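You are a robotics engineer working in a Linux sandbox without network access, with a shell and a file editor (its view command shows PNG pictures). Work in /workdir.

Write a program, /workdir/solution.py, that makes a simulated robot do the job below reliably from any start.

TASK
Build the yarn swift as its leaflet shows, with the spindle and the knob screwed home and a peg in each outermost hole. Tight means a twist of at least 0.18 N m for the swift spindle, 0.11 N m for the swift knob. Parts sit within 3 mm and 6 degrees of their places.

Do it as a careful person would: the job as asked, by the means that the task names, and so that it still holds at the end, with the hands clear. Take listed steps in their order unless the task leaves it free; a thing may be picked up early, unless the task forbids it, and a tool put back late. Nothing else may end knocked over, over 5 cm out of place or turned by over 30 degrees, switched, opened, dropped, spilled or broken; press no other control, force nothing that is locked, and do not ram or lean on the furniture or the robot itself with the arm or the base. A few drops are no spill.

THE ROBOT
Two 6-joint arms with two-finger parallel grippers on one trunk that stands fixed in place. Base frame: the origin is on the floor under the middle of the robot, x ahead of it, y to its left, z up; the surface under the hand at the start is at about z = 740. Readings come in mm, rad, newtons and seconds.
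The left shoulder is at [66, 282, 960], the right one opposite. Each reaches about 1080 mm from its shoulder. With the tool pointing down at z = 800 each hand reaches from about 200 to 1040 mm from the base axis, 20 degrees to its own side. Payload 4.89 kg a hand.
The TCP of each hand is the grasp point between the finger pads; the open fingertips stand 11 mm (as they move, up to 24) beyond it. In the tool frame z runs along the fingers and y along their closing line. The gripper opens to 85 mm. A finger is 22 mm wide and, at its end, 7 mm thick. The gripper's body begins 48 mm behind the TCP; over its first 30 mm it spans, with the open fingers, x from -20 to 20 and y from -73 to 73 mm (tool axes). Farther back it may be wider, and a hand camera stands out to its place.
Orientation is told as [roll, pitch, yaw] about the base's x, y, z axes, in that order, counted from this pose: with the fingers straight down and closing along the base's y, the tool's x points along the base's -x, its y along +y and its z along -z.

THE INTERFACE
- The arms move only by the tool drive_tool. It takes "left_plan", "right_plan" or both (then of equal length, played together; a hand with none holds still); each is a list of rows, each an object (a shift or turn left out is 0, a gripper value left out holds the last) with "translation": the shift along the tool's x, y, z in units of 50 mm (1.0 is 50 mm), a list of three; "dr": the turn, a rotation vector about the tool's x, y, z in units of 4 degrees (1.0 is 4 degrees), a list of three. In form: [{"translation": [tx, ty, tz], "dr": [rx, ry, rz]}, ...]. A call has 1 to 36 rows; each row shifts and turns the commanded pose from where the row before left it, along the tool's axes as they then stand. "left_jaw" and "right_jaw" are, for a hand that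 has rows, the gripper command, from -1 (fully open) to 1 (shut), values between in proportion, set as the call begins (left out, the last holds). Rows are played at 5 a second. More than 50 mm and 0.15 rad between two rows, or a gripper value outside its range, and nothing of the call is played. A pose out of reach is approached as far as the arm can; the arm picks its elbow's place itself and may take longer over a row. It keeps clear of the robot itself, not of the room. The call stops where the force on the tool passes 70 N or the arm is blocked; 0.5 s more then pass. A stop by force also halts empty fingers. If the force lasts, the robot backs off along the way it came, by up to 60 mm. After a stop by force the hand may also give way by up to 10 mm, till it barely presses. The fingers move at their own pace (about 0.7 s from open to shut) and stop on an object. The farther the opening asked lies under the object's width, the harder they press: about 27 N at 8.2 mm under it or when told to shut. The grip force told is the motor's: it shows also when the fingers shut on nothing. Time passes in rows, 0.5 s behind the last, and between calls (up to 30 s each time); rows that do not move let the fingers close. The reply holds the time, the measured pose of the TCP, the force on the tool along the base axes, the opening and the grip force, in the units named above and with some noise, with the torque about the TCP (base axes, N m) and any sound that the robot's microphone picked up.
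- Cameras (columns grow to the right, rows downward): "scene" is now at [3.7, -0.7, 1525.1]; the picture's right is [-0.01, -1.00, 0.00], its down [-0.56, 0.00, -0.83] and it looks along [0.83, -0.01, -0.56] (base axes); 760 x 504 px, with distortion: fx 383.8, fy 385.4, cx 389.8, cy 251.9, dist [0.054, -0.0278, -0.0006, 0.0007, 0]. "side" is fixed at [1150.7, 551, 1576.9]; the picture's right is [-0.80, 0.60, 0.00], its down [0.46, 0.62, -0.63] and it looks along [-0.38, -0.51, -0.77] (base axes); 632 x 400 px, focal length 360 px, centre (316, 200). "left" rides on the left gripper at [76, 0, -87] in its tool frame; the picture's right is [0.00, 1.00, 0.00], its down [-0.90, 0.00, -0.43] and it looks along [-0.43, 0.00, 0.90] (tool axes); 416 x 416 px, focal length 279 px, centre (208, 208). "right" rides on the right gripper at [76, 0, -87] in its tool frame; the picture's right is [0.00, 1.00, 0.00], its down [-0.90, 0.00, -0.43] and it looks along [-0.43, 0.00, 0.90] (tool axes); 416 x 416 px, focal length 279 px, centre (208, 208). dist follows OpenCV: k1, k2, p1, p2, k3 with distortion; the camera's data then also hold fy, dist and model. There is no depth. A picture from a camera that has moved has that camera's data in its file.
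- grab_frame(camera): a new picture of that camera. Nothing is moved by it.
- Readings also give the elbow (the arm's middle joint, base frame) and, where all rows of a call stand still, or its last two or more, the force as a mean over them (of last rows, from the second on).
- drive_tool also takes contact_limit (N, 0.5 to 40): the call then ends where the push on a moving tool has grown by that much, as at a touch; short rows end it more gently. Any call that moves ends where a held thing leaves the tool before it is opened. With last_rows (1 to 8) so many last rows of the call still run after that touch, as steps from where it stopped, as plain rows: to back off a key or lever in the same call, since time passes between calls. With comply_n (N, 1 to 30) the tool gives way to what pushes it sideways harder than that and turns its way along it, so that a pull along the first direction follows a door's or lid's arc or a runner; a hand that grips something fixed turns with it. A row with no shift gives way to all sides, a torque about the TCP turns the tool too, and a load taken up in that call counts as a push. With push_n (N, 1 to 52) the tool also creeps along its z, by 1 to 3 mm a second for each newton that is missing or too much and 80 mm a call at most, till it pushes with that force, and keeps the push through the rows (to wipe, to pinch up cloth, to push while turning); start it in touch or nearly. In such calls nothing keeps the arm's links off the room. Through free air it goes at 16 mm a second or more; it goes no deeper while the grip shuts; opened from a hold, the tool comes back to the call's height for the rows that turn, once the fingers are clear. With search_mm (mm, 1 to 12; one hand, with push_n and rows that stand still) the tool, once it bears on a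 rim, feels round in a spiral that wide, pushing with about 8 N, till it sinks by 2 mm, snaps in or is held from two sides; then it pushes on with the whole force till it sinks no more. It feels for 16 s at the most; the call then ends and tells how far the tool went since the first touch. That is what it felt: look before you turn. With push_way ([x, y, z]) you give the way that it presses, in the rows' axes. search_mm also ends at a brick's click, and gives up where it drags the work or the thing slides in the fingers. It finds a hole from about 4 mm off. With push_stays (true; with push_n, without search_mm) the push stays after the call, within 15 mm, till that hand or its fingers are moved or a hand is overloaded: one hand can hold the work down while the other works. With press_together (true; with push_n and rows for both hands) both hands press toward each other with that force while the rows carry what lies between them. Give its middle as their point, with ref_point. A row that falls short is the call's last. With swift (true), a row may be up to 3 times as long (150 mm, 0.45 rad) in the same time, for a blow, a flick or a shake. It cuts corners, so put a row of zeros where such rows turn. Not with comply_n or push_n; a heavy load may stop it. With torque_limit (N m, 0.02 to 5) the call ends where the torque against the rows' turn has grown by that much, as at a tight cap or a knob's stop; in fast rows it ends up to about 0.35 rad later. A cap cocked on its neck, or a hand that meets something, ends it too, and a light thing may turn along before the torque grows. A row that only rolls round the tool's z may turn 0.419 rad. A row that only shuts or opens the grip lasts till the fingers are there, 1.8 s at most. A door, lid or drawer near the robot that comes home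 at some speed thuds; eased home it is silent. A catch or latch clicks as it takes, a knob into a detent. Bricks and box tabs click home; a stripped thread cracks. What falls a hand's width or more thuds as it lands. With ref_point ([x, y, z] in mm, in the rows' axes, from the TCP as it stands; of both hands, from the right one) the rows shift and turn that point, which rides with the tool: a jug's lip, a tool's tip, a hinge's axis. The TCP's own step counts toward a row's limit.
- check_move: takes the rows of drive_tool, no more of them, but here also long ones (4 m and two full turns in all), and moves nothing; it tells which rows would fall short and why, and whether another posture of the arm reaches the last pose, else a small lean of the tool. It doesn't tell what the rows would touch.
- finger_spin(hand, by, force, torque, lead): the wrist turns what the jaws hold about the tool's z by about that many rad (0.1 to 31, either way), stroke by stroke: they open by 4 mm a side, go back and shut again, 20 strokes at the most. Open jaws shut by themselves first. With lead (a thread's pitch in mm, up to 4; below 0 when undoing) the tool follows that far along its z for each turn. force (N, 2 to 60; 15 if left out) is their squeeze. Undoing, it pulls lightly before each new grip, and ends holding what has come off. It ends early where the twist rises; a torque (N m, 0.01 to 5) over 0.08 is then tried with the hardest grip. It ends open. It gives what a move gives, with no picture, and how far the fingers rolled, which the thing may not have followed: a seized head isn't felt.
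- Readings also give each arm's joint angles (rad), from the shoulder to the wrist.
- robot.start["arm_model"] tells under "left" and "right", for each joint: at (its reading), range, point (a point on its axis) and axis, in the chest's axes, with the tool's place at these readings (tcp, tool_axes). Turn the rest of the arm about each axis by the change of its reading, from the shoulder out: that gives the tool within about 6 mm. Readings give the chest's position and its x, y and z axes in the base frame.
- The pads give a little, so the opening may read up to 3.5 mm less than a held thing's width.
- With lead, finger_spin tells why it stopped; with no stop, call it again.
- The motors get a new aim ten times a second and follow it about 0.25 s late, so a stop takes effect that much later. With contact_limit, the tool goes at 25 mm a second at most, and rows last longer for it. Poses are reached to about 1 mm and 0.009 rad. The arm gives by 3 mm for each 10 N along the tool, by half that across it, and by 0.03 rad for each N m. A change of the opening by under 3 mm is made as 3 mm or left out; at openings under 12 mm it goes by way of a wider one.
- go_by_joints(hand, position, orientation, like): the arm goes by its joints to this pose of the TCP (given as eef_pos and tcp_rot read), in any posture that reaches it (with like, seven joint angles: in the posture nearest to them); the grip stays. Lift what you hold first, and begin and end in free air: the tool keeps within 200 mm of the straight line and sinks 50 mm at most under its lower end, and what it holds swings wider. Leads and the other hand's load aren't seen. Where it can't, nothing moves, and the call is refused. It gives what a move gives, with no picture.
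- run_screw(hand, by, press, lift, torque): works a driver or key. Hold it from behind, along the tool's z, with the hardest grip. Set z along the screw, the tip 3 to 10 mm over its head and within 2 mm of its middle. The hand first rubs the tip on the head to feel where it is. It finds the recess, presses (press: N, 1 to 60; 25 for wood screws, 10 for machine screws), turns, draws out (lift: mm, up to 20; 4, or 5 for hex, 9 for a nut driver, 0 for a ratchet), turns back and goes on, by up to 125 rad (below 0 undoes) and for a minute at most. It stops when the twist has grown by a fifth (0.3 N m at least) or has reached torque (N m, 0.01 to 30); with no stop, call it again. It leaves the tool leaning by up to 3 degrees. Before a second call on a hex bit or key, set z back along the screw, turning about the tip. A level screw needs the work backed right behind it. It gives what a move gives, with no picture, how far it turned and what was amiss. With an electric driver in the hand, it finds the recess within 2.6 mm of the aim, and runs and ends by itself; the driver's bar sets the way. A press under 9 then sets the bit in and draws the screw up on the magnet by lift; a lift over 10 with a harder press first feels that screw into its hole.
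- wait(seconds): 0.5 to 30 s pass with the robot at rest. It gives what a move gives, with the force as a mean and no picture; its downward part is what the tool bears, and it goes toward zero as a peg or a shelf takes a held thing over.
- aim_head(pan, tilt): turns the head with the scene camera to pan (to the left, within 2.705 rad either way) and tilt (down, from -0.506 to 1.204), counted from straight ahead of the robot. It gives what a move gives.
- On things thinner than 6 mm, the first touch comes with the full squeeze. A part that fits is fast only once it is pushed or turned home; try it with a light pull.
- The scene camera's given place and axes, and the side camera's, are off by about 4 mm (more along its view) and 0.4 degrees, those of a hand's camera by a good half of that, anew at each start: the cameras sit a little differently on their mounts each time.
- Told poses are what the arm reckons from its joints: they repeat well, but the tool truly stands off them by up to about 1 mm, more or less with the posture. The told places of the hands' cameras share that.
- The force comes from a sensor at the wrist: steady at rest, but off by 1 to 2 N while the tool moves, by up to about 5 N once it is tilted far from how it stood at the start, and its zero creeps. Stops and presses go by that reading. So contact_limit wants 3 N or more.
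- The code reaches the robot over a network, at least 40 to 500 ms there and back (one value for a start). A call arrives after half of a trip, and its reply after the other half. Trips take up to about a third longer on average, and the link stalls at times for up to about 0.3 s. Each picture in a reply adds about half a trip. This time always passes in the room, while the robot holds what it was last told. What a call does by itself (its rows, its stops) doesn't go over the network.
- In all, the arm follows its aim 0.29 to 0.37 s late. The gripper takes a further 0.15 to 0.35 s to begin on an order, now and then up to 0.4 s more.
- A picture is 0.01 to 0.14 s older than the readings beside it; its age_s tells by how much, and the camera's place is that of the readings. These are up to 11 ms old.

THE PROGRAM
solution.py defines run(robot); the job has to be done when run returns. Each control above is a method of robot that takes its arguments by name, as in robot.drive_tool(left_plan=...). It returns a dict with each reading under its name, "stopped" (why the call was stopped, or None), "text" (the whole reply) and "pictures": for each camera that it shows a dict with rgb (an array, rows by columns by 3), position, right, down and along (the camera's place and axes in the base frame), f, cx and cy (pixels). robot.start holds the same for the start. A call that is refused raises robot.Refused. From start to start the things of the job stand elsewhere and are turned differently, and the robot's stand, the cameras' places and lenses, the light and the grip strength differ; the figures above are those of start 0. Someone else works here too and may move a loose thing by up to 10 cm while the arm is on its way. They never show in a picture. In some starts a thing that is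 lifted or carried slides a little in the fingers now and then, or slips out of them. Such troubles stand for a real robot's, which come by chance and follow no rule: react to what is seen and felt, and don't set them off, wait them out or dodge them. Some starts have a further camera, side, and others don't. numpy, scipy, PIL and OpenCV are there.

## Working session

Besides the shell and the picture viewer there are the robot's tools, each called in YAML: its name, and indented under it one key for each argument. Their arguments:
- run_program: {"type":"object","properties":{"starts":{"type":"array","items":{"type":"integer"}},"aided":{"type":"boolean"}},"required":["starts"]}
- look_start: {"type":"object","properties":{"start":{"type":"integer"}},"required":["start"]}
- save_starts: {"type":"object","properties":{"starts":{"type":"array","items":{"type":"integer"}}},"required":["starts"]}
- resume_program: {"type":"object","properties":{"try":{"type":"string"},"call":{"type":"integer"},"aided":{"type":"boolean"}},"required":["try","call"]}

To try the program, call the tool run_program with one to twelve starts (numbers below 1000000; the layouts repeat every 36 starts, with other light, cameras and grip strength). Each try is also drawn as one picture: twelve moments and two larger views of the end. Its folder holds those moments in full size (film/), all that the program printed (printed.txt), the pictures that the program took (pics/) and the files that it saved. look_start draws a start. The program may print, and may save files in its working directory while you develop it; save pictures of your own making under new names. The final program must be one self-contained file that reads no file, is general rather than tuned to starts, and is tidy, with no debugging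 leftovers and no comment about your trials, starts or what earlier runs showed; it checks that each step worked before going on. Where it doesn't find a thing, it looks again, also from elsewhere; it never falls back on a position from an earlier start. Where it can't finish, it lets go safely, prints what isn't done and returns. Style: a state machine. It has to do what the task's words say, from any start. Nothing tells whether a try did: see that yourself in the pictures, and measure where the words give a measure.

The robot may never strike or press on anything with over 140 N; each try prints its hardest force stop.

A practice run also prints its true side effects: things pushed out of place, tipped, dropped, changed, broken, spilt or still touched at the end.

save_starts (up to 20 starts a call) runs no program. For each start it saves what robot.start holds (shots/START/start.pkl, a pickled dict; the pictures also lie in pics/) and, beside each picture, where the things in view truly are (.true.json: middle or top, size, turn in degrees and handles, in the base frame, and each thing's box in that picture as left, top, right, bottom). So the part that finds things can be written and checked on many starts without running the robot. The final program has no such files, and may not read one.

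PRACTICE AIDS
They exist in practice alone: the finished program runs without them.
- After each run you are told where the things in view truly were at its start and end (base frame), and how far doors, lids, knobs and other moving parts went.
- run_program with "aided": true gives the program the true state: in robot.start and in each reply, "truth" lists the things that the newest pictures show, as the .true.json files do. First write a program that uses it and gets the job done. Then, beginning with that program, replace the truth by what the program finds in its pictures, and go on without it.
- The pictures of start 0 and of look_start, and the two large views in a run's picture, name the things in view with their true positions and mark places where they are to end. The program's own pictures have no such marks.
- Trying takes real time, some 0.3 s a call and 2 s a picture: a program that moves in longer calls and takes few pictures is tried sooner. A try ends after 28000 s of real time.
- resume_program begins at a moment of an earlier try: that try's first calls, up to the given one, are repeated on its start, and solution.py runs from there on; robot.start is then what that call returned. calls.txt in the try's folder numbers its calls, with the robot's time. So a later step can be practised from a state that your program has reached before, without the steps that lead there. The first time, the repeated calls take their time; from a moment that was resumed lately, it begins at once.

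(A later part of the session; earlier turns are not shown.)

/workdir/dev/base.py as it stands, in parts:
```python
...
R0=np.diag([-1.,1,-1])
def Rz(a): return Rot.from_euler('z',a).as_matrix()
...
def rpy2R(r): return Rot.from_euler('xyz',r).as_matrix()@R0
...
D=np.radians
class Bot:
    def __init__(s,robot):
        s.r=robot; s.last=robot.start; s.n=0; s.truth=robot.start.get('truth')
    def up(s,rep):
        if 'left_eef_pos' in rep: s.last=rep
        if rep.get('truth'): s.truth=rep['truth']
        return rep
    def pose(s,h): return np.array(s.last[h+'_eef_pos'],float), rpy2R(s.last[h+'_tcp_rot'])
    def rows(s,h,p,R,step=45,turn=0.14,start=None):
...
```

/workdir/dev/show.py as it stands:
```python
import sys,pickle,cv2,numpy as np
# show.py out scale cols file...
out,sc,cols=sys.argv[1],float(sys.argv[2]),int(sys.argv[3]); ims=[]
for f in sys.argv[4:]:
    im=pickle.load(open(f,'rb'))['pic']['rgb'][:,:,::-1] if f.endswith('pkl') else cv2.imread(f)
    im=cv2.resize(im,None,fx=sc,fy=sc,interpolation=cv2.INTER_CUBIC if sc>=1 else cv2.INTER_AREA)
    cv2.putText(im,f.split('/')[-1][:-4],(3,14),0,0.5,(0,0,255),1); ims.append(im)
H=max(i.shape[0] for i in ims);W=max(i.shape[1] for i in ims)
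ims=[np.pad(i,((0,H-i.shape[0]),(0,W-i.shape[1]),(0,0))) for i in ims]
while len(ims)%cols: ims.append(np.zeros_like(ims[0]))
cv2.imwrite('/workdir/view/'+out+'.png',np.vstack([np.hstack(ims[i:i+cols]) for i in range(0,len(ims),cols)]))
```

```bash
cd /workdir; cat $(ls -d runs/* | tail -1)/printed.txt | head -32
```

```text
move left [750. 150. 850.] err [-0.4 -0.4 -0.7] rot [ 0.    0.   -0.11] F [-0.4, -0.1, 0.2] gap 85.1 t 2.3 stop None
A: from 6 mm above
[750. 150. 850.] [-0.2  0.  -0.6] [-0.1  0.  -0.5] [0.0, -0.002, -0.002]
[750.2 150.2 850. ] [ 0.8 -0.3 -0.3] [ 0.7 -0.3 -0.3] [0.0, -0.002, -0.002]
[750.4 150.4 850. ] [ 0.4  0.6 -0.3] [ 0.4  0.6 -0.3] [0.0, -0.002, -0.002]
[750.6 150.6 850. ] [ 0.4  0.2 -0.4] [ 0.4  0.2 -0.4] [0.0, -0.002, -0.002]
[750.8 150.8 850. ] [ 0.1  0.  -0.5] [ 0.1  0.  -0.4] [0.0, -0.002, -0.002]
[751. 151. 850.] [ 0.   0.  -0.3] [ 0.   0.  -0.3] [0.0, -0.002, -0.002]
[751.2 151.2 850. ] [ 0.   0.4 -0.3] [ 0.   0.4 -0.2] [0.0, -0.002, -0.002]
[751.4 151.4 850. ] [ 0.7  0.4 -0.2] [ 0.6  0.4 -0.2] [0.0, -0.002, -0.002]
[751.6 151.6 850. ] [ 0.6  0.  -0.4] [ 0.6  0.1 -0.4] [0.0, -0.002, -0.002]
[751.8 151.8 850. ] [ 0.5 -0.1 -0.4] [ 0.4  0.  -0.5] [0.0, -0.002, -0.002]
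B: from 3 mm aside
[750. 150. 850.] [ 0.1  0.3 -0.5] [ 0.2  0.4 -0.4] [0.0, -0.002, -0.002]
[750.2 150.2 850. ] [-0.2  0.  -0.8] [-0.1  0.1 -0.6] [0.0, -0.002, -0.002]
[750.4 150.4 850. ] [-0.1  0.  -0.7] [ 0.   0.1 -0.5] [0.0, -0.002, -0.002]
[750.6 150.6 850. ] [ 0.7 -0.4 -0.4] [ 0.7 -0.2 -0.5] [0.0, -0.002, -0.002]
[750.8 150.8 850. ] [ 0.4  0.7 -0.6] [ 0.5  0.8 -0.5] [0.0, -0.002, -0.002]
[751. 151. 850.] [-0.1  0.3 -0.4] [ 0.   0.4 -0.3] [0.0, -0.002, -0.002]
[751.2 151.2 850. ] [-0.3 -0.1 -0.6] [-0.2  0.  -0.5] [0.0, -0.002, -0.002]
[751.4 151.4 850. ] [-0.2  0.  -0.2] [-0.1  0.1 -0.2] [0.0, -0.002, -0.002]
[751.6 151.6 850. ] [-0.1  0.  -0.4] [ 0.   0.1 -0.3] [0.0, -0.002, -0.002]
[751.8 151.8 850. ] [ 0.1  0.  -0.1] [ 0.1  0.1 -0.1] [0.0, -0.002, -0.002]
C: slow ramp
[752. 152. 850.] [-0.1 -0.1 -0.1] [0.188, 0.731, 0.0, 1.33, 2.061, 1.571, 0.187]
[752.2 152.  850. ] [-0.3 -0.1 -0.1] [0.188, 0.731, 0.0, 1.33, 2.061, 1.571, 0.187]
[752.4 152.  850. ] [ 0.4 -0.3 -0.1] [0.188, 0.733, 0.0, 1.326, 2.059, 1.571, 0.187]
[752.6 152.  850. ] [ 0.2 -0.3 -0.1] [0.188, 0.733, 0.0, 1.326, 2.059, 1.571, 0.187]
[752.8 152.  850. ] [ 0.  -0.3 -0.1] [0.188, 0.733, 0.0, 1.326, 2.059, 1.571, 0.187]
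[753. 152. 850.] [-0.2 -0.3 -0.1] [0.188, 0.733, 0.0, 1.326, 2.059, 1.571, 0.187]
[753.2 152.  850. ] [-0.4 -0.3 -0.1] [0.188, 0.733, 0.0, 1.326, 2.059, 1.571, 0.187]
[753.4 152.  850. ] [ 0.4 -0.3 -0.1] [0.188, 0.735, 0.0, 1.321, 2.058, 1.571, 0.187]
```

```bash
cd /workdir
python3 - <<'E'
s=open('/workdir/dev/base.py').read()
s=s[:s.index('class Bot')]+'''
def tip(g): return float(np.interp(g,[0,15,30,45,60,85],[24.6,25,24.3,22.5,19.4,11.5]))
def DOWN(yaw): return Rz(D(yaw))@R0
class Bot:
    def __init__(s,robot):
        s.r=robot; s.last=robot.start; s.truth=robot.start.get('truth'); s.q=False
        if 'left_eef_pos' not in s.last: s.up(robot.wait(seconds=0.5))
        s.cmd={h:s.pose(h) for h in('left','right')}
    def up(s,rep):
        if 'left_eef_pos' in rep: s.last=rep
        if rep.get('truth'): s.truth=rep['truth']
        return rep
    def T(s,name,near=None):
        s.up(s.r.grab_frame(camera='scene'))
        L=[t for t in s.truth if t['name']==name]
        if near is not None: L.sort(key=lambda t:np.linalg.norm(np.array(t['centre'][:2])-near[:2]))
        return np.array(L[0]['centre']),L[0]['yaw'],L[0]['tilt']
    def tell(s,*names):
        s.up(s.r.grab_frame(camera='scene'))
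        print('  TRUTH',[(t['name'],t['centre'],t['yaw'],t['tilt']) for t in s.truth if any(n in t['name'] for n in names)])
    def pose(s,h): return np.array(s.last[h+'_eef_pos'],float), rpy2R(s.last[h+'_tcp_rot'])
    def sync(s,h,hard):
        p,R=s.pose(h); c,C=s.cmd[h]
        if hard: s.cmd[h]=(p,R); return
        rv=Rot.from_matrix(C@R.T).as_rotvec()
        s.cmd[h]=(p+np.clip(c-p,-.7,.7),Rot.from_rotvec(np.clip(rv,-.006,.006)).as_matrix()@R)
    def rows(s,h,p,R,step=45,turn=0.14):
        p0,Ra=s.cmd[h]
        rv=Rot.from_matrix(Ra.T@R).as_rotvec(); d=np.array(p,float)-p0
        n=max(1,int(np.ceil(max(np.linalg.norm(d)/step,np.linalg.norm(rv)/turn))))
        return [{'translation':list(map(float,(Ra@Rot.from_rotvec(rv*i/n).as_matrix()).T@d/n/50)),'dr':list(map(float,rv/n/D(4)))} for i in range(n)]
    def say(s,h,what,rep):
        if s.q: return
        L=s.last; extra=[l for l in rep['text'].split('\\n') if not l.startswith(('left_','right_','chest','head','time','left joints','right joints'))]
        print(what,h[0],L[h+'_eef_pos'],np.round(np.degrees(L[h+'_tcp_rot']),1),'F',L[h+'_wrist_force'],'M',L[h+'_wrist_torque'],'gap',L[h+'_finger_gap'],L[h+'_gripper_force'],'t',L['time'],' | '.join(extra).replace('; the commanded pose now lies on the row\\'s line, as far along as the tool got','').replace('the force on the tool changed by as much as was asked','TOUCH'))
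    def move(s,h,p,R=None,step=45,turn=0.14,jaw=None,say=False,**kw):
        if R is None: R=s.cmd[h][1]
        rows=s.rows(h,p,R,step,turn)
        if jaw is not None: kw[h+'_jaw']=float(1-2*jaw/85)
        for i in range(0,len(rows),36):
            rep=s.up(s.r.drive_tool(**{h+'_plan':rows[i:i+36]},**kw))
            if rep['stopped']: break
        s.cmd[h]=(np.array(p,float),R); err=np.linalg.norm(s.pose(h)[0]-p)
        s.sync(h,bool(rep['stopped']) or 'push_n' in kw or 'comply_n' in kw)
        if say or rep['stopped'] or err>2 or len(kw)>(jaw is not None): s.say(h,'move',rep)
        return rep
    def by(s,h,d,**kw): return s.move(h,s.cmd[h][0]+d,**kw)
    def still(s,h,n,**kw):
        rep=s.up(s.r.drive_tool(**{h+'_plan':[{}]*n},**kw)); s.sync(h,True); s.say(h,'still%s'%kw,rep); return rep
    def spin(s,h,**kw):
        rep=s.up(s.r.finger_spin(hand=h,**kw)); s.sync(h,True); s.say(h,'spin%s'%kw,rep); return rep
    def jaw(s,h,g,n=1):
        rep=s.up(s.r.drive_tool(**{h+'_plan':[{}]*n,h+'_jaw':float(1-2*g/85)})); s.say(h,'jaw',rep)
        return rep
    def pic(s,cam,name=None):
        rep=s.up(s.r.grab_frame(camera=cam)); p=rep['pictures'][cam]
        if name: pickle.dump({'pic':p,'truth':rep.get('truth'),'state':{k:v for k,v in s.last.items() if k not in('pictures','truth')}},open(name+'.pkl','wb'))
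        return p
    def look(s,h,target,dist,R):
        c=np.array(target,float)-R@np.array([-0.43,0,0.903])*dist
        return s.move(h,c-R@np.array([76,0,-87.]),R)
'''
open('/workdir/dev/base.py','w').write(s)
E
cat > dev/e4.py <<'E'
def run(robot):
    b=Bot(robot); h='right'
    c,y,_=b.T('cross foot'); f,fy,_=b.T('swift foot')
    z=767-5+tip(40)
    b.move(h,[c[0],c[1],900],DOWN(y),jaw=52); b.move(h,[c[0],c[1],z],step=20); b.jaw(h,0); b.pic(h,'grip')
    b.move(h,[c[0],c[1],880]); R=DOWN(fy+90)
    b.move(h,[f[0],f[1],880],R); b.move(h,[f[0],f[1],z+22],R); b.pic(h,'hover'); b.tell('foot')
    for dx,dy in [(0,0),(1,0),(-1,0),(0,1),(0,-1),(2,0),(-2,0),(0,2),(0,-2),(3,0),(0,3),(3,3)]:
        f,fy,_=b.T('swift foot')
        b.move(h,[f[0]+dx,f[1]+dy,z+22],R); print(dx,dy,f,fy,'seat z',z)
        b.move(h,[f[0]+dx,f[1]+dy,z+2],R,step=1.5,contact_limit=4)
        b.by(h,[0,0,15],step=10)
    b.tell('foot')
E
cat dev/base.py dev/e4.py > solution.py
```

```text
(no output)
```

run_program:
  starts: [0]
  aided: true

```text
start 0: the program ran to its end; ended at 71 s after 60 calls; force stops 0; side effects: swift cross is still touched; picture: runs/006_start0/film.png
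truly, at the start (base frame, mm): swift foot middle [745.0, 126.0, 758.0], turned -84.0 degrees; cross foot middle [796.0, -182.0, 758.0], turned 2.0 degrees; nylon washer middle [683.0, -79.0, 753.0], turned -90.0 degrees; nylon washer middle [931.0, 219.0, 753.0], turned 18.0 degrees; swift arm middle [780.0, 327.0, 757.0], turned 2.0 degrees; swift arm middle [778.0, 402.0, 757.0], turned 2.0 degrees; yarn peg middle [749.0, -264.0, 806.0], turned -88.0 degrees; yarn peg middle [799.0, -262.0, 806.0], turned -88.0 degrees; yarn peg middle [849.0, -261.0, 806.0], turned -88.0 degrees; yarn peg middle [899.0, -259.0, 806.0], turned -88.0 degrees; swift spindle middle [657.0, -247.0, 764.0], turned -91.0 degrees; swift knob middle [739.0, -101.0, 760.0], turned -76.0 degrees; peg holder middle [799.0, -262.0, 760.0], turned -88.0 degrees; yarn swift project board middle [788.0, 72.0, 744.0], turned -88.0 degrees
truly, at the end (base frame, mm): swift foot middle [745.0, 126.0, 758.0], turned -83.0 degrees; cross foot middle [749.0, 129.0, 791.0], turned 6.0 degrees; nylon washer middle [683.0, -79.0, 753.0], turned -90.0 degrees; nylon washer middle [931.0, 219.0, 753.0], turned 18.0 degrees; swift arm middle [780.0, 327.0, 757.0], turned 2.0 degrees; swift arm middle [778.0, 402.0, 757.0], turned 2.0 degrees; yarn peg middle [749.0, -264.0, 806.0], turned -88.0 degrees; yarn peg middle [799.0, -262.0, 806.0], turned -88.0 degrees; yarn peg middle [849.0, -261.0, 806.0], turned -88.0 degrees; yarn peg middle [899.0, -259.0, 806.0], turned -88.0 degrees; swift spindle middle [658.0, -247.0, 764.0], turned -2.0 degrees; swift knob middle [739.0, -101.0, 760.0], turned -76.0 degrees; yarn swift project board middle [788.0, 72.0, 744.0], turned -88.0 degrees; yarn swift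 leaflet middle [1128.0, 36.0, 873.0], turned -83.0 degrees; peg holder middle [799.0, -262.0, 760.0], turned -88.0 degrees
] [-0.1 -0.2  2. ] F [-0.2, -0.2, 0.5] M [0.03, -0.05, 0.0] gap 40.1 27.2 t 6.6 
  TRUTH [('swift foot', [745.0, 126.0, 758.0], -84.0, 0), ('cross foot', [746.0, 125.0, 780.0], 6.0, 180)]
0 0 [745. 126. 758.] -84.0 seat z 785.1
move r [744.9, 125.8, 800.9] [-0.1 -0.2  5.8] F [0.2, -0.1, -0.8] M [0.0, 0.03, -0.01] gap 40.1 26.9 t 15.4 stopped in row 8 (right hand): TOUCH
1 0 [745. 126. 758.] -84.0 seat z 785.1
move r [746.1, 126.1, 793.9] [0.  0.3 6.3] F [0.6, 0.7, 1.1] M [-0.1, 0.05, 0.02] gap 40.1 26.9 t 20.9 stopped in row 12 (right hand): TOUCH
-1 0 [745. 126. 758.] -84.0 seat z 785.1
move r [744.3, 126.3, 793.2] [-0.1 -0.1  5.8] F [0.0, 0.2, 0.8] M [0.02, 0.09, 0.02] gap 40.1 26.7 t 26.6 stopped in row 13 (right hand): TOUCH
0 1 [745. 126. 758.] -84.0 seat z 785.1
move r [744.6, 126.2, 800.8] [ 0.4 -0.1  6.4] F [0.0, -0.4, 0.2] M [-0.04, 0.11, 0.02] gap 40.1 26.9 t 31.1 stopped in row 8 (right hand): TOUCH
0 -1 [745. 126. 758.] -84.0 seat z 785.1
move r [744.7, 125.6, 800.5] [-0.1 -0.1  5.8] F [0.4, 0.0, -0.8] M [0.0, 0.05, 0.0] gap 40.1 26.8 t 35.6 stopped in row 8 (right hand): TOUCH
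2 0 [745. 126. 758.] -84.0 seat z 785.1
move r [747.7, 126.0, 793.7] [-0.1  0.4  5.8] F [0.8, -0.2, 1.1] M [0.05, 0.06, 0.0] gap 40.1 26.6 t 41.3 stopped in row 13 (right hand): TOUCH
-2 0 [745. 126. 758.] -84.0 seat z 785.1
move r [742.1, 125.8, 794.6] [-0.1 -0.2  5.8] F [0.1, -0.2, 1.5] M [0.04, 0.01, 0.0] gap 40.1 26.5 t 46.7 stopped in row 12 (right hand): TOUCH
0 2 [745. 126. 758.] -84.0 seat z 785.1
move r [745.0, 127.8, 803.1] [-0.1 -0.1  6.3] F [-0.2, -0.2, 0.5] M [0.09, 0.06, 0.02] gap 40.1 26.8 t 50.7 stopped in row 5 (right hand): TOUCH
0 -2 [745. 126. 758.] -84.0 seat z 785.1
move r [744.8, 124.3, 794.8] [0.3 0.2 5.9] F [-0.2, -0.5, 0.9] M [0.03, -0.02, 0.01] gap 40.1 26.7 t 56.2 stopped in row 12 (right hand): TOUCH
3 0 [745. 126. 758.] -84.0 seat z 785.1
move r [749.1, 125.8, 801.8] [-0.2 -0.2  5.9] F [0.7, -0.6, -0.7] M [0.1, 0.09, 0.0] gap 40.1 27.0 t 60.7 stopped in row 7 (right hand): TOUCH
0 3 [745. 126. 758.] -83.0 seat z 785.1
move r [744.4, 129.1, 801.7] [0.2 0.3 6.3] F [0.2, -0.3, 1.0] M [0.07, 0.11, 0.0] gap 40.1 27.0 t 65.2 stopped in row 7 (right hand): TOUCH
3 3 [745. 126. 758.] -83.0 seat z 785.1
move r [748.2, 128.9, 802.8] [ 0.1 -0.3  5.8] F [0.6, 0.2, 0.6] M [0.02, 0.06, -0.01] gap 40.1 27.1 t 69.5 stopped in row 7 (right hand): TOUCH
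  TRUTH [('swift foot', [745.0, 126.0, 758.0], -83.0, 0), ('cross foot', [749.0, 129.0, 791.0], 6.0, 179)]
```

```bash
cd /workdir; r=runs/006_start0; python3 dev/show.py a 1.3 2 $r/grip.pkl $r/hover.pkl; head -3 $r/printed.txt; head -14 $r/calls.txt
cat > dev/e4.py <<'E'
def run(robot):
    b=Bot(robot); h='right'
    z=767-5+tip(40)
    for dx,dy,mode in [(0,0,0),(1,0,0),(0,1,0),(-1,-1,0),(2,2,0),(0,0,1),(1,1,1),(-2,2,1),(3,-3,1)]:
        f,fy,_=b.T('swift foot'); R=DOWN(fy+90)
        b.move(h,[f[0]+dx,f[1]+dy,z+22],R); print(dx,dy,f,fy,'seat z',z)
        b.move(h,[f[0]+dx,f[1]+dy,z+2],R,step=2,contact_limit=4)
        if mode==0: b.still(h,10,push_n=12)
        else: b.still(h,5,push_n=12,search_mm=3)
        b.tell('foot')
        b.by(h,[0,0,20],step=10)
    b.tell('foot')
E
cat dev/base.py dev/e4.py > solution.py
```

```text
jaw r [795.8, -182.5, 785.4] [-0.1 -0.2  2. ] F [-0.2, -0.2, 0.5] M [0.03, -0.05, 0.0] gap 40.1 27.2 t 6.6 
  TRUTH [('swift foot', [745.0, 126.0, 758.0], -84.0, 0), ('cross foot', [746.0, 125.0, 780.0], 6.0, 180)]
0 0 [745. 126. 758.] -84.0 seat z 785.1
1 0.1 s grab_frame
2 0.3 s grab_frame
3 2.6 s drive_tool
4 4.6 s drive_tool
5 6.6 s drive_tool
6 6.7 s grab_frame
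7 8.2 s drive_tool
8 10.4 s drive_tool
9 11.5 s drive_tool
10 11.7 s grab_frame
11 11.9 s grab_frame
12 12.1 s grab_frame
13 13.2 s drive_tool
14 15.4 s drive_tool
```

View /workdir/view/a.png

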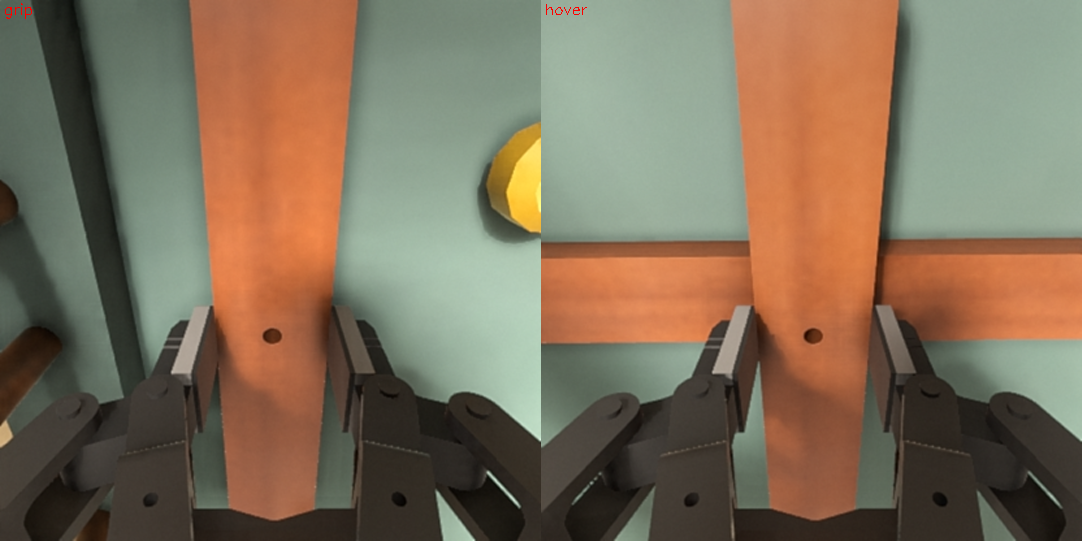

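resume_program:
  try: "runs/006_start0"
  call: 9
  aided: true

```text
start 0: the program ran to its end; ended at 117 s after 55 calls; force stops 0; side effects: swift cross is still touched; picture: runs/007_start0/film.png
truly, at the start (base frame, mm): swift foot middle [745.0, 126.0, 758.0], turned -84.0 degrees; cross foot middle [796.0, -182.0, 758.0], turned 2.0 degrees; nylon washer middle [683.0, -79.0, 753.0], turned -90.0 degrees; nylon washer middle [931.0, 219.0, 753.0], turned 18.0 degrees; swift arm middle [780.0, 327.0, 757.0], turned 2.0 degrees; swift arm middle [778.0, 402.0, 757.0], turned 2.0 degrees; yarn peg middle [749.0, -264.0, 806.0], turned -88.0 degrees; yarn peg middle [799.0, -262.0, 806.0], turned -88.0 degrees; yarn peg middle [849.0, -261.0, 806.0], turned -88.0 degrees; yarn peg middle [899.0, -259.0, 806.0], turned -88.0 degrees; swift spindle middle [657.0, -247.0, 764.0], turned -91.0 degrees; swift knob middle [739.0, -101.0, 760.0], turned -76.0 degrees; peg holder middle [799.0, -262.0, 760.0], turned -88.0 degrees; yarn swift project board middle [788.0, 72.0, 744.0], turned -88.0 degrees
truly, at the end (base frame, mm): swift foot middle [735.0, 137.0, 758.0], turned -83.0 degrees; cross foot middle [736.0, 131.0, 786.0], turned 7.0 degrees; nylon washer middle [683.0, -79.0, 753.0], turned -90.0 degrees; nylon washer middle [931.0, 219.0, 753.0], turned 18.0 degrees; swift arm middle [780.0, 327.0, 757.0], turned 2.0 degrees; swift arm middle [778.0, 402.0, 757.0], turned 2.0 degrees; yarn peg middle [749.0, -264.0, 806.0], turned -88.0 degrees; yarn peg middle [799.0, -262.0, 806.0], turned -88.0 degrees; yarn peg middle [849.0, -261.0, 806.0], turned -88.0 degrees; yarn peg middle [899.0, -259.0, 806.0], turned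 -88.0 degrees; swift spindle middle [658.0, -247.0, 764.0], turned -3.0 degrees; swift knob middle [739.0, -101.0, 760.0], turned -76.0 degrees; yarn swift project board middle [788.0, 73.0, 744.0], turned -88.0 degrees; yarn swift leaflet middle [1128.0, 36.0, 873.0], turned -83.0 degrees; peg holder middle [799.0, -262.0, 760.0], turned -88.0 degrees
134.0, 790.2] [0.1 0.3 6.4] F [-6.8, -0.3, 9.2] M [-0.09, 0.21, 0.03] gap 40.1 27.1 t 59.7 the right tool went since the first touch: [-4.3, 7.5, 0.1]
  TRUTH [('swift foot', [739.0, 133.0, 758.0], -83.0, 0), ('cross foot', [740.0, 134.0, 765.0], 7.0, 177)]
move r [742.2, 132.7, 806.1] [0.1 0.4 6.4] F [0.4, 0.1, -0.9] M [-0.02, 0.06, -0.01] gap 40.1 26.5 t 61.1 
move r [741.2, 133.0, 805.8] [ 0.  -0.2  6.9] F [0.8, -0.4, -0.8] M [0.08, 0.1, 0.0] gap 40.1 26.8 t 62.3 
1 1 [739. 133. 758.] -83.0 seat z 785.1
move r [741.0, 133.6, 790.9] [ 0.  -0.1  6.9] F [0.4, -0.4, 1.1] M [0.03, 0.05, 0.01] gap 40.1 27.1 t 65.1 stopped in row 10 (right hand): TOUCH
still{'push_n': 12, 'search_mm': 3} r [740.5, 137.6, 790.2] [0.1 0.1 6.6] F [-4.9, 2.3, 6.9] M [0.04, 0.02, -0.11] gap 40.1 26.6 t 82.5 the right tool went since the first touch: [-0.6, 4.3, -0.7]
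  TRUTH [('swift foot', [738.0, 137.0, 758.0], -84.0, 0), ('cross foot', [741.0, 138.0, 765.0], 7.0, 176)]
move r [742.1, 135.9, 806.6] [0.1 0.1 6.1] F [0.5, 0.3, -1.2] M [-0.04, 0.06, -0.01] gap 40.1 26.5 t 83.9 
move r [736.8, 136.9, 805.6] [0.1 0.  6.6] F [1.1, 0.2, -0.6] M [-0.01, 0.15, -0.01] gap 40.1 26.6 t 85.2 
-2 2 [738. 136. 758.] -83.0 seat z 785.1
move r [737.3, 136.7, 800.0] [0.1 0.1 6.6] F [0.2, -0.3, -0.8] M [0.05, 0.02, 0.01] gap 40.1 26.3 t 87.1 stopped in row 6 (right hand): TOUCH
still{'push_n': 12, 'search_mm': 3} r [735.3, 136.9, 789.9] [ 0.1 -0.2  6.5] F [0.6, -1.7, 6.6] M [0.01, 0.1, 0.09] gap 40.1 26.3 t 105.1 the right tool went since the first touch: [-2.0, 0.4, -1.7]
  TRUTH [('swift foot', [735.0, 137.0, 758.0], -83.0, 0), ('cross foot', [736.0, 137.0, 765.0], 7.0, 177)]
move r [734.4, 136.9, 804.5] [0.1 0.3 7.4] F [0.3, -0.3, -0.9] M [0.05, 0.04, -0.01] gap 40.1 26.8 t 106.5 
3 -3 [735. 137. 758.] -83.0 seat z 785.1
move r [737.2, 134.3, 799.3] [0.1 0.2 7.3] F [-0.1, 0.0, 1.1] M [0.01, -0.05, 0.0] gap 40.1 27.1 t 109.7 stopped in row 7 (right hand): TOUCH
still{'push_n': 12, 'search_mm': 3} r [735.6, 132.3, 789.4] [-2.8 -0.8  7.1] F [-0.4, 0.2, 1.0] M [-0.07, -0.08, 0.03] gap 40.1 26.6 t 115.1 the right tool went since the first touch: [-2.0, -2.0, -9.4] | stopped in row 5 (right hand): it sank and bears again, or is held from two sides; the commanded pose is now the measured one
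  TRUTH [('swift foot', [735.0, 137.0, 758.0], -83.0, 0), ('cross foot', [736.0, 131.0, 766.0], 7.0, 176)]
  TRUTH [('swift foot', [735.0, 137.0, 758.0], -83.0, 0), ('cross foot', [736.0, 131.0, 786.0], 7.0, 176)]
```

```bash
cd /workdir; r=runs/007_start0; grep -v 'gap 40.1 [0-9.]* t [0-9.]* $' $r/printed.txt | head -24
```

```text
0 0 [745. 126. 758.] -84.0 seat z 785.1
move r [744.6, 126.1, 793.6] [0.  0.3 6.4] F [0.0, 0.8, 1.5] M [-0.02, -0.03, 0.02] gap 40.1 26.6 t 15.3 stopped in row 10 (right hand): TOUCH
  TRUTH [('swift foot', [745.0, 126.0, 758.0], -84.0, 0), ('cross foot', [745.0, 126.0, 763.0], 6.0, 179)]
1 0 [745. 126. 758.] -84.0 seat z 785.1
move r [746.6, 125.3, 802.1] [0.1 0.2 5.8] F [-0.3, 1.1, -0.8] M [-0.03, 0.0, -0.01] gap 40.1 26.2 t 22.5 stopped in row 5 (right hand): TOUCH
  TRUTH [('swift foot', [745.0, 126.0, 758.0], -83.0, 0), ('cross foot', [747.0, 126.0, 766.0], 6.0, 176)]
0 1 [745. 125. 758.] -84.0 seat z 785.1
move r [744.8, 125.7, 791.6] [-0.1  0.2  5.9] F [0.4, -0.8, 0.9] M [0.11, 0.07, 0.01] gap 40.1 26.1 t 30.7 stopped in row 10 (right hand): TOUCH
  TRUTH [('swift foot', [745.0, 125.0, 758.0], -84.0, 0), ('cross foot', [745.0, 126.0, 763.0], 6.0, 178)]
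-1 -1 [745. 125. 758.] -84.0 seat z 785.1
move r [743.7, 123.5, 803.8] [-0.2  0.3  5.9] F [0.1, 0.1, 0.6] M [-0.03, 0.04, 0.0] gap 40.1 27.1 t 37.6 stopped in row 4 (right hand): TOUCH
  TRUTH [('swift foot', [745.0, 125.0, 758.0], -84.0, 0), ('cross foot', [745.0, 123.0, 767.0], 6.0, 178)]
2 2 [744. 125. 758.] -84.0 seat z 785.1
move r [745.8, 126.5, 801.1] [ 0.3 -0.2  5.9] F [0.1, -0.5, -0.3] M [0.08, 0.01, 0.0] gap 40.1 26.9 t 44.8 stopped in row 6 (right hand): TOUCH
  TRUTH [('swift foot', [744.0, 126.0, 758.0], -84.0, 0), ('cross foot', [746.0, 127.0, 767.0], 6.0, 176)]
0 0 [744. 126. 758.] -84.0 seat z 785.1
move r [743.9, 126.3, 801.3] [-0.1  0.3  6.4] F [0.5, -0.4, -1.0] M [0.06, 0.06, -0.02] gap 40.1 26.7 t 51.9 stopped in row 5 (right hand): TOUCH
still{'push_n': 12, 'search_mm': 3} r [739.8, 134.0, 790.2] [0.1 0.3 6.4] F [-6.8, -0.3, 9.2] M [-0.09, 0.21, 0.03] gap 40.1 27.1 t 59.7 the right tool went since the first touch: [-4.3, 7.5, 0.1]
  TRUTH [('swift foot', [739.0, 133.0, 758.0], -83.0, 0), ('cross foot', [740.0, 134.0, 765.0], 7.0, 177)]
1 1 [739. 133. 758.] -83.0 seat z 785.1
move r [741.0, 133.6, 790.9] [ 0.  -0.1  6.9] F [0.4, -0.4, 1.1] M [0.03, 0.05, 0.01] gap 40.1 27.1 t 65.1 stopped in row 10 (right hand): TOUCH
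still{'push_n': 12, 'search_mm': 3} r [740.5, 137.6, 790.2] [0.1 0.1 6.6] F [-4.9, 2.3, 6.9] M [0.04, 0.02, -0.11] gap 40.1 26.6 t 82.5 the right tool went since the first touch: [-0.6, 4.3, -0.7]
  TRUTH [('swift foot', [738.0, 137.0, 758.0], -84.0, 0), ('cross foot', [741.0, 138.0, 765.0], 7.0, 176)]
-2 2 [738. 136. 758.] -83.0 seat z 785.1
```

```bash
cd /workdir
cat > dev/e5.py <<'E'
def frame(z,x):
    z=np.array(z,float); z/=np.linalg.norm(z); x=np.array(x,float); x-=z*(x@z); x/=np.linalg.norm(x); return np.stack([x,np.cross(z,x),z],1)
Z=np.array([0,0,1.])
def run(robot):
    b=Bot(robot); h='right'
    z=767-5+tip(40)
    f,fy,_=b.T('swift foot'); R=DOWN(fy+90)
    b.move(h,[f[0],f[1],z+22],R)
    b.move(h,[f[0],f[1],z+2],R,step=2,contact_limit=6)
    b.jaw(h,52); b.tell('foot'); b.by(h,[0,0,25]); b.jaw(h,0)
    b.by(h,[0,0,-35],step=2,contact_limit=12); b.tell('foot')
    b.by(h,[0,0,100]); b.pic(h,'crossed')
    c,_,_=b.T('swift spindle'); a=np.array([np.cos(D(-91)),np.sin(D(-91)),0])
    t=D(50); R=frame(-a*np.sin(t)-Z*np.cos(t),Z)
    bar=c-a*19
    p=bar+Z*9.5-R[:,2]*0+a*8
    b.move(h,p+[0,0,120],R,jaw=42); b.pic(h,'sp0'); b.move(h,p-R[:,2]*30,R); b.move(h,p,R,step=3,contact_limit=6); b.jaw(h,0); b.pic(h,'sp1')
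    b.by(h,[0,0,120]); b.tell('spindle'); b.pic(h,'sp2')
    tipl=R.T@(c-a*44.5-p); al=R.T@a
    n=np.array([-0.7,-0.7,0])/0.99; t2=D(90)-t
    R2=frame(-n*np.sin(t2)-Z*np.cos(t2),-Z); print(R2@al)
    f,_,_=b.T('cross foot')
    b.move(h,np.array([f[0],f[1],830])-R2@tipl,R2,say=True)
    b.move(h,np.array([f[0],f[1],775])-R2@tipl,R2); b.pic(h,'sp3'); b.tell('spindle','cross')
    s,_,_=b.T('swift spindle'); b.by(h,[f[0]-s[0],f[1]-s[1],0]);b.pic(h,'sp4')
    b.by(h,[0,0,-22],step=1.5,contact_limit=4); b.tell('spindle','cross'); b.pic(h,'sp5')
E
cat dev/base.py dev/e5.py > solution.py
```

```text
(no output)
```

resume_program:
  try: "runs/006_start0"
  call: 9
  aided: true

```text
start 0: the program ran to its end; ended at 49 s after 32 calls; force stops 0; side effects: none; picture: runs/008_start0/film.png
truly, at the start (base frame, mm): swift foot middle [745.0, 126.0, 758.0], turned -84.0 degrees; cross foot middle [796.0, -182.0, 758.0], turned 2.0 degrees; nylon washer middle [683.0, -79.0, 753.0], turned -90.0 degrees; nylon washer middle [931.0, 219.0, 753.0], turned 18.0 degrees; swift arm middle [780.0, 327.0, 757.0], turned 2.0 degrees; swift arm middle [778.0, 402.0, 757.0], turned 2.0 degrees; yarn peg middle [749.0, -264.0, 806.0], turned -88.0 degrees; yarn peg middle [799.0, -262.0, 806.0], turned -88.0 degrees; yarn peg middle [849.0, -261.0, 806.0], turned -88.0 degrees; yarn peg middle [899.0, -259.0, 806.0], turned -88.0 degrees; swift spindle middle [657.0, -247.0, 764.0], turned -91.0 degrees; swift knob middle [739.0, -101.0, 760.0], turned -76.0 degrees; peg holder middle [799.0, -262.0, 760.0], turned -88.0 degrees; yarn swift project board middle [788.0, 72.0, 744.0], turned -88.0 degrees
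truly, at the end (base frame, mm): swift foot middle [745.0, 126.0, 758.0], turned -84.0 degrees; cross foot middle [745.0, 126.0, 758.0], turned 7.0 degrees; nylon washer middle [683.0, -79.0, 753.0], turned -90.0 degrees; nylon washer middle [931.0, 219.0, 753.0], turned 18.0 degrees; swift arm middle [780.0, 327.0, 757.0], turned 2.0 degrees; swift arm middle [778.0, 402.0, 757.0], turned 2.0 degrees; yarn peg middle [748.0, -264.0, 806.0], turned -88.0 degrees; yarn peg middle [798.0, -262.0, 806.0], turned -88.0 degrees; yarn peg middle [848.0, -261.0, 806.0], turned -88.0 degrees; yarn peg middle [898.0, -259.0, 806.0], turned -89.0 degrees; swift spindle middle [645.0, -242.0, 764.0], turned 177.0 degrees; swift knob middle [739.0, -101.0, 760.0], turned -76.0 degrees; yarn swift project board middle [788.0, 72.0, 744.0], turned -88.0 degrees; yarn swift leaflet middle [1128.0, 36.0, 873.0], turned -83.0 degrees
move r [744.6, 125.9, 793.0] [-0.1  0.4  6.3] F [0.2, 0.1, -0.3] M [-0.02, 0.01, 0.0] gap 40.1 26.6 t 15.4 stopped in row 10 (right hand): TOUCH
jaw r [744.5, 125.9, 793.4] [-0.1  0.3  6.3] F [0.0, 0.4, 0.5] M [-0.06, -0.01, 0.0] gap 52.8 0.0 t 16.6 
  TRUTH [('swift foot', [745.0, 126.0, 758.0], -84.0, 0), ('cross foot', [745.0, 126.0, 758.0], 7.0, 180)]
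jaw r [744.5, 126.0, 818.3] [-0.1  0.3  6.3] F [-0.1, 0.2, 0.1] M [-0.02, -0.01, -0.01] gap 0.0 14.7 t 19.4 
move r [744.6, 125.8, 791.7] [0.  0.3 6.3] F [-0.3, -0.3, 1.4] M [0.03, 0.0, 0.02] gap 0.0 17.1 t 23.9 stopped in row 18 (right hand): TOUCH
  TRUTH [('swift foot', [745.0, 126.0, 758.0], -84.0, 0), ('cross foot', [745.0, 126.0, 758.0], 7.0, 180)]
move r [657.9, -258.3, 793.1] [  1.6  50.6 -89.9] F [-0.6, 0.9, 8.8] M [-0.18, -0.01, 0.1] gap 42.4 0.1 t 32.6 stopped in row 3 (right hand): TOUCH
jaw r [657.7, -260.8, 793.1] [  0.5  50.4 -90.7] F [0.4, -4.9, 8.9] M [-0.26, 0.1, 0.03] gap 0.0 16.3 t 34.1 
move r [658.4, -258.7, 883.1] [  0.3  50.2 -90.9] F [0.1, -1.0, 2.5] M [-0.19, 0.07, 0.0] gap 0.0 21.4 t 35.5 stopped in row 3 (right hand): the held thing left the tool; the commanded pose is now the measured one
  TRUTH [('swift spindle', [645.0, -242.0, 764.0], 177.0, 90)]
[0. 0. 1.]
move r [738.6, 119.7, 863.4] [ -0.2 -40.   45.3] F [-0.6, -0.8, 1.9] M [-0.06, 0.06, 0.02] gap 0.0 21.7 t 40.7 
  TRUTH [('cross foot', [745.0, 126.0, 758.0], 7.0, 180), ('swift spindle', [645.0, -242.0, 764.0], 177.0, 90)]
move r [797.2, 339.6, 808.0] [ -0.1 -40.   45.1] F [0.0, -1.2, 2.3] M [-0.04, 0.17, 0.08] gap 0.0 22.0 t 44.6 right hand out of reach, approached as far as the arm can: row 6 (row 6: joint 3 at its end (1 is at the shoulder); short by 26.0 mm and 0.0 rad)
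move r [797.1, 339.1, 791.1] [ -0.1 -40.1  45.1] F [0.0, -0.1, 2.6] M [-0.15, 0.17, 0.02] gap 0.0 22.0 t 48.7 stopped in row 15 (right hand): TOUCH
  TRUTH [('cross foot', [745.0, 126.0, 758.0], 7.0, 180), ('swift spindle', [645.0, -242.0, 764.0], 177.0, 90)]
```

```bash
cd /workdir; r=$(ls -d runs/* | tail -1); head -8 $r/printed.txt; tail -1 $r/calls.txt; python3 dev/show.py a 1 3 $r/crossed.pkl $r/sp0.pkl $r/sp1.pkl $r/sp2.pkl $r/sp4.pkl $r/sp5.pkl
```

```text
move r [744.6, 125.9, 793.0] [-0.1  0.4  6.3] F [0.2, 0.1, -0.3] M [-0.02, 0.01, 0.0] gap 40.1 26.6 t 15.4 stopped in row 10 (right hand): TOUCH
jaw r [744.5, 125.9, 793.4] [-0.1  0.3  6.3] F [0.0, 0.4, 0.5] M [-0.06, -0.01, 0.0] gap 52.8 0.0 t 16.6 
  TRUTH [('swift foot', [745.0, 126.0, 758.0], -84.0, 0), ('cross foot', [745.0, 126.0, 758.0], 7.0, 180)]
jaw r [744.5, 126.0, 818.3] [-0.1  0.3  6.3] F [-0.1, 0.2, 0.1] M [-0.02, -0.01, -0.01] gap 0.0 14.7 t 19.4 
move r [744.6, 125.8, 791.7] [0.  0.3 6.3] F [-0.3, -0.3, 1.4] M [0.03, 0.0, 0.02] gap 0.0 17.1 t 23.9 stopped in row 18 (right hand): TOUCH
  TRUTH [('swift foot', [745.0, 126.0, 758.0], -84.0, 0), ('cross foot', [745.0, 126.0, 758.0], 7.0, 180)]
move r [657.9, -258.3, 793.1] [  1.6  50.6 -89.9] F [-0.6, 0.9, 8.8] M [-0.18, -0.01, 0.1] gap 42.4 0.1 t 32.6 stopped in row 3 (right hand): TOUCH
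jaw r [657.7, -260.8, 793.1] [  0.5  50.4 -90.7] F [0.4, -4.9, 8.9] M [-0.26, 0.1, 0.03] gap 0.0 16.3 t 34.1 
41 49.1 s grab_frame
```

View /workdir/view/a.png

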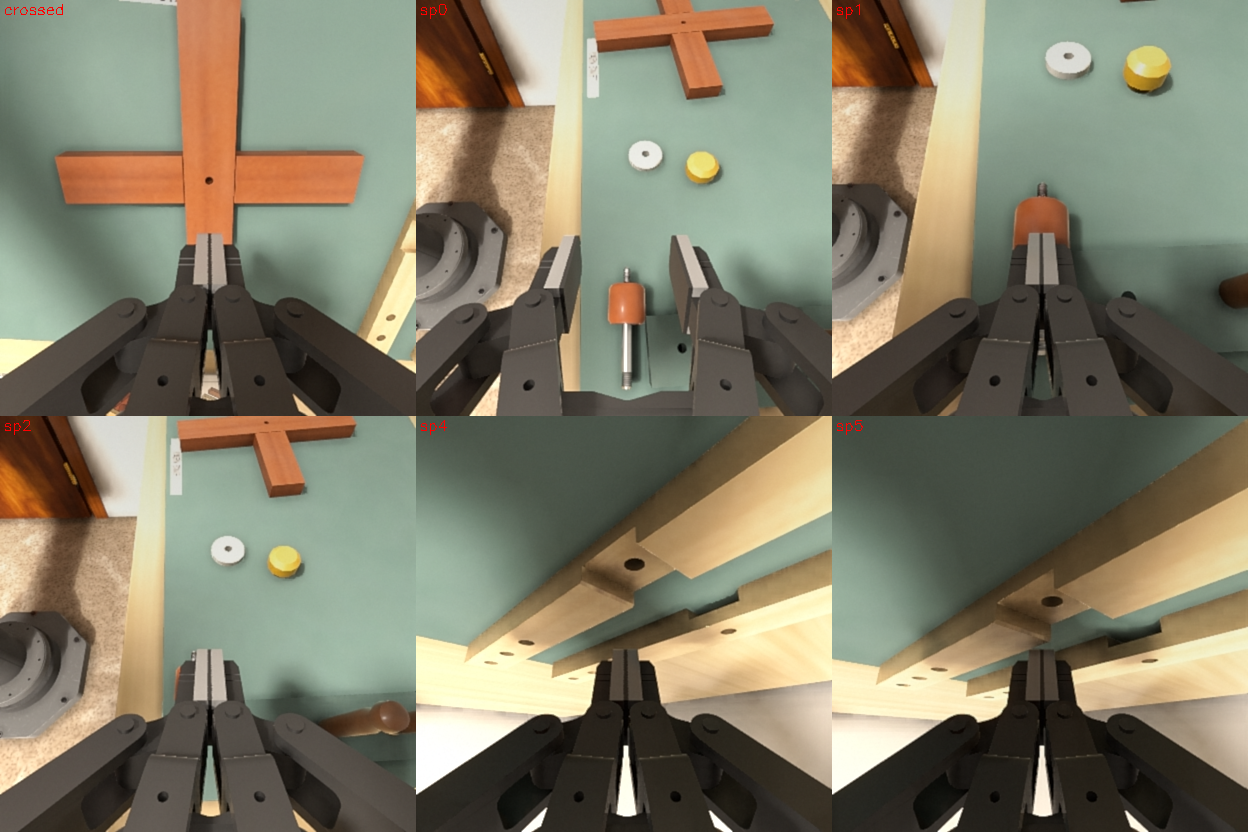

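```bash
cd /workdir; cat >> dev/base.py <<'E'
def frame(z,x):
    z=np.array(z,float); z/=np.linalg.norm(z); x=np.array(x,float); x-=z*(x@z); x/=np.linalg.norm(x); return np.stack([x,np.cross(z,x),z],1)
Z=np.array([0,0,1.])
E
cat > dev/e5.py <<'E'
def run(robot):
    b=Bot(robot); h='right'
    c,_,_=b.T('swift spindle'); a=np.array([np.cos(D(-91)),np.sin(D(-91)),0])
    R=frame(-Z,-a); p=c-a*22+Z*15
    b.move(h,p+[0,0,120],R,jaw=42); b.move(h,p,R,step=8,contact_limit=6); b.jaw(h,0); b.by(h,[0,0,100]); b.pic(h,'spv')
    b.move(h,[830,-100,880]); b.move(h,[830,-100,790]); b.by(h,[0,0,-20],step=2,contact_limit=4); b.jaw(h,42); b.by(h,[0,0,100]); b.tell('spindle')
    c,_,_=b.T('swift spindle')
    t=D(45); R=frame(-a*np.sin(t)-Z*np.cos(t),Z)
    bar=c-a*19
    p=bar+Z*12+a*8
    b.move(h,p+[0,0,120],R,jaw=42); b.pic(h,'sp0'); b.move(h,p,R,step=8,contact_limit=6); b.jaw(h,0); b.pic(h,'sp1')
    b.by(h,[0,0,120]); b.tell('spindle'); b.pic(h,'sp2')
    tipl=R.T@(c-a*44.5-p); al=R.T@a
    n=np.array([-0.7,-0.7,0])/0.99; t2=D(90)-t
    R2=frame(-n*np.sin(t2)-Z*np.cos(t2),-Z)
    f,_,_=b.T('cross foot')
    b.move(h,np.array([f[0],f[1],830])-R2@tipl,R2,say=True)
    b.move(h,np.array([f[0],f[1],775])-R2@tipl,R2); b.pic(h,'sp3'); b.tell('spindle','cross')
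    s,_,_=b.T('swift spindle'); b.by(h,[f[0]-s[0],f[1]-s[1],0]);b.pic(h,'sp4')
    b.by(h,[0,0,-22],step=1.5,contact_limit=4); b.tell('spindle','cross'); b.pic(h,'sp5')
E
cat dev/base.py dev/e5.py > solution.py
```

```text
(no output)
```

resume_program:
  try: "runs/008_start0"
  call: 19
  aided: true

```text
start 0: the program ran to its end; ended at 73 s after 32 calls; force stops 0; side effects: swift cross is still touched; swift spindle is still touched; picture: runs/009_start0/film.png
truly, at the start (base frame, mm): swift foot middle [745.0, 126.0, 758.0], turned -84.0 degrees; cross foot middle [796.0, -182.0, 758.0], turned 2.0 degrees; nylon washer middle [683.0, -79.0, 753.0], turned -90.0 degrees; nylon washer middle [931.0, 219.0, 753.0], turned 18.0 degrees; swift arm middle [780.0, 327.0, 757.0], turned 2.0 degrees; swift arm middle [778.0, 402.0, 757.0], turned 2.0 degrees; yarn peg middle [749.0, -264.0, 806.0], turned -88.0 degrees; yarn peg middle [799.0, -262.0, 806.0], turned -88.0 degrees; yarn peg middle [849.0, -261.0, 806.0], turned -88.0 degrees; yarn peg middle [899.0, -259.0, 806.0], turned -88.0 degrees; swift spindle middle [657.0, -247.0, 764.0], turned -91.0 degrees; swift knob middle [739.0, -101.0, 760.0], turned -76.0 degrees; peg holder middle [799.0, -262.0, 760.0], turned -88.0 degrees; yarn swift project board middle [788.0, 72.0, 744.0], turned -88.0 degrees
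truly, at the end (base frame, mm): swift foot middle [745.0, 127.0, 758.0], turned -84.0 degrees; cross foot middle [745.0, 127.0, 758.0], turned 6.0 degrees; nylon washer middle [683.0, -79.0, 753.0], turned -90.0 degrees; nylon washer middle [931.0, 219.0, 753.0], turned 18.0 degrees; swift arm middle [780.0, 327.0, 757.0], turned 2.0 degrees; swift arm middle [778.0, 402.0, 757.0], turned 2.0 degrees; yarn peg middle [749.0, -264.0, 806.0], turned -88.0 degrees; yarn peg middle [799.0, -262.0, 806.0], turned -88.0 degrees; yarn peg middle [849.0, -261.0, 806.0], turned -88.0 degrees; yarn peg middle [899.0, -259.0, 806.0], turned -88.0 degrees; swift spindle middle [745.0, 126.0, 803.0], turned -120.0 degrees; swift knob middle [739.0, -101.0, 760.0], turned -76.0 degrees; yarn swift project board middle [788.0, 72.0, 744.0], turned -88.0 degrees; peg holder middle [799.0, -262.0, 760.0], turned -88.0 degrees; yarn swift leaflet middle [1128.0, 36.0, 873.0], turned -83.0 degrees
move r [659.0, -224.8, 779.0] [  0.2  -0.1 -91.2] F [0.1, -0.4, 1.0] M [0.06, 0.01, 0.02] gap 42.0 0.1 t 34.7 
jaw r [659.0, -224.8, 779.2] [  0.2  -0.1 -91.2] F [0.6, -0.4, 1.3] M [0.06, 0.08, 0.02] gap 30.0 26.8 t 36.7 
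move r [830.5, -101.0, 779.2] [  0.2   0.  -91.2] F [0.1, -0.8, 1.5] M [0.14, 0.0, -0.01] gap 30.0 27.1 t 44.7 stopped in row 9 (right hand): TOUCH
jaw r [830.5, -99.9, 779.3] [  0.2   0.  -91.2] F [0.3, -1.0, 0.2] M [0.14, 0.03, 0.01] gap 42.4 0.1 t 47.0 
  TRUTH [('swift spindle', [825.0, -123.0, 763.0], 179.0, 90)]
move r [825.2, -111.3, 773.9] [ -0.2  45.  -91.1] F [0.6, -1.1, 4.0] M [-0.32, 0.12, 0.05] gap 42.4 0.0 t 56.6 
jaw r [825.5, -111.4, 774.2] [ -0.1  45.  -91. ] F [1.3, -1.0, 4.2] M [-0.24, 0.16, 0.09] gap 28.9 27.4 t 58.6 
  TRUTH [('swift spindle', [825.0, -123.0, 883.0], 179.0, 90)]
move r [736.1, 117.5, 864.6] [  0.1 -45.   44.8] F [-0.1, -0.8, 0.8] M [-0.02, 0.07, 0.04] gap 28.9 26.7 t 65.5 
  TRUTH [('cross foot', [745.0, 126.0, 758.0], 7.0, 180), ('swift spindle', [743.0, 124.0, 819.0], -120.0, 1)]
move r [737.9, 119.5, 792.3] [  0.2 -45.   44.7] F [0.5, -0.3, 2.9] M [-0.16, 0.19, 0.05] gap 28.9 26.8 t 72.2 stopped in row 15 (right hand): TOUCH
  TRUTH [('cross foot', [745.0, 127.0, 758.0], 6.0, 180), ('swift spindle', [745.0, 126.0, 803.0], -120.0, 1)]
```

```bash
cd /workdir; r=$(ls -d runs/* | tail -1); tail -1 $r/calls.txt; python3 dev/show.py a 1 3 $r/spv.pkl $r/sp0.pkl $r/sp1.pkl $r/sp2.pkl $r/sp4.pkl $r/sp5.pkl
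```

```text
51 72.5 s grab_frame
```

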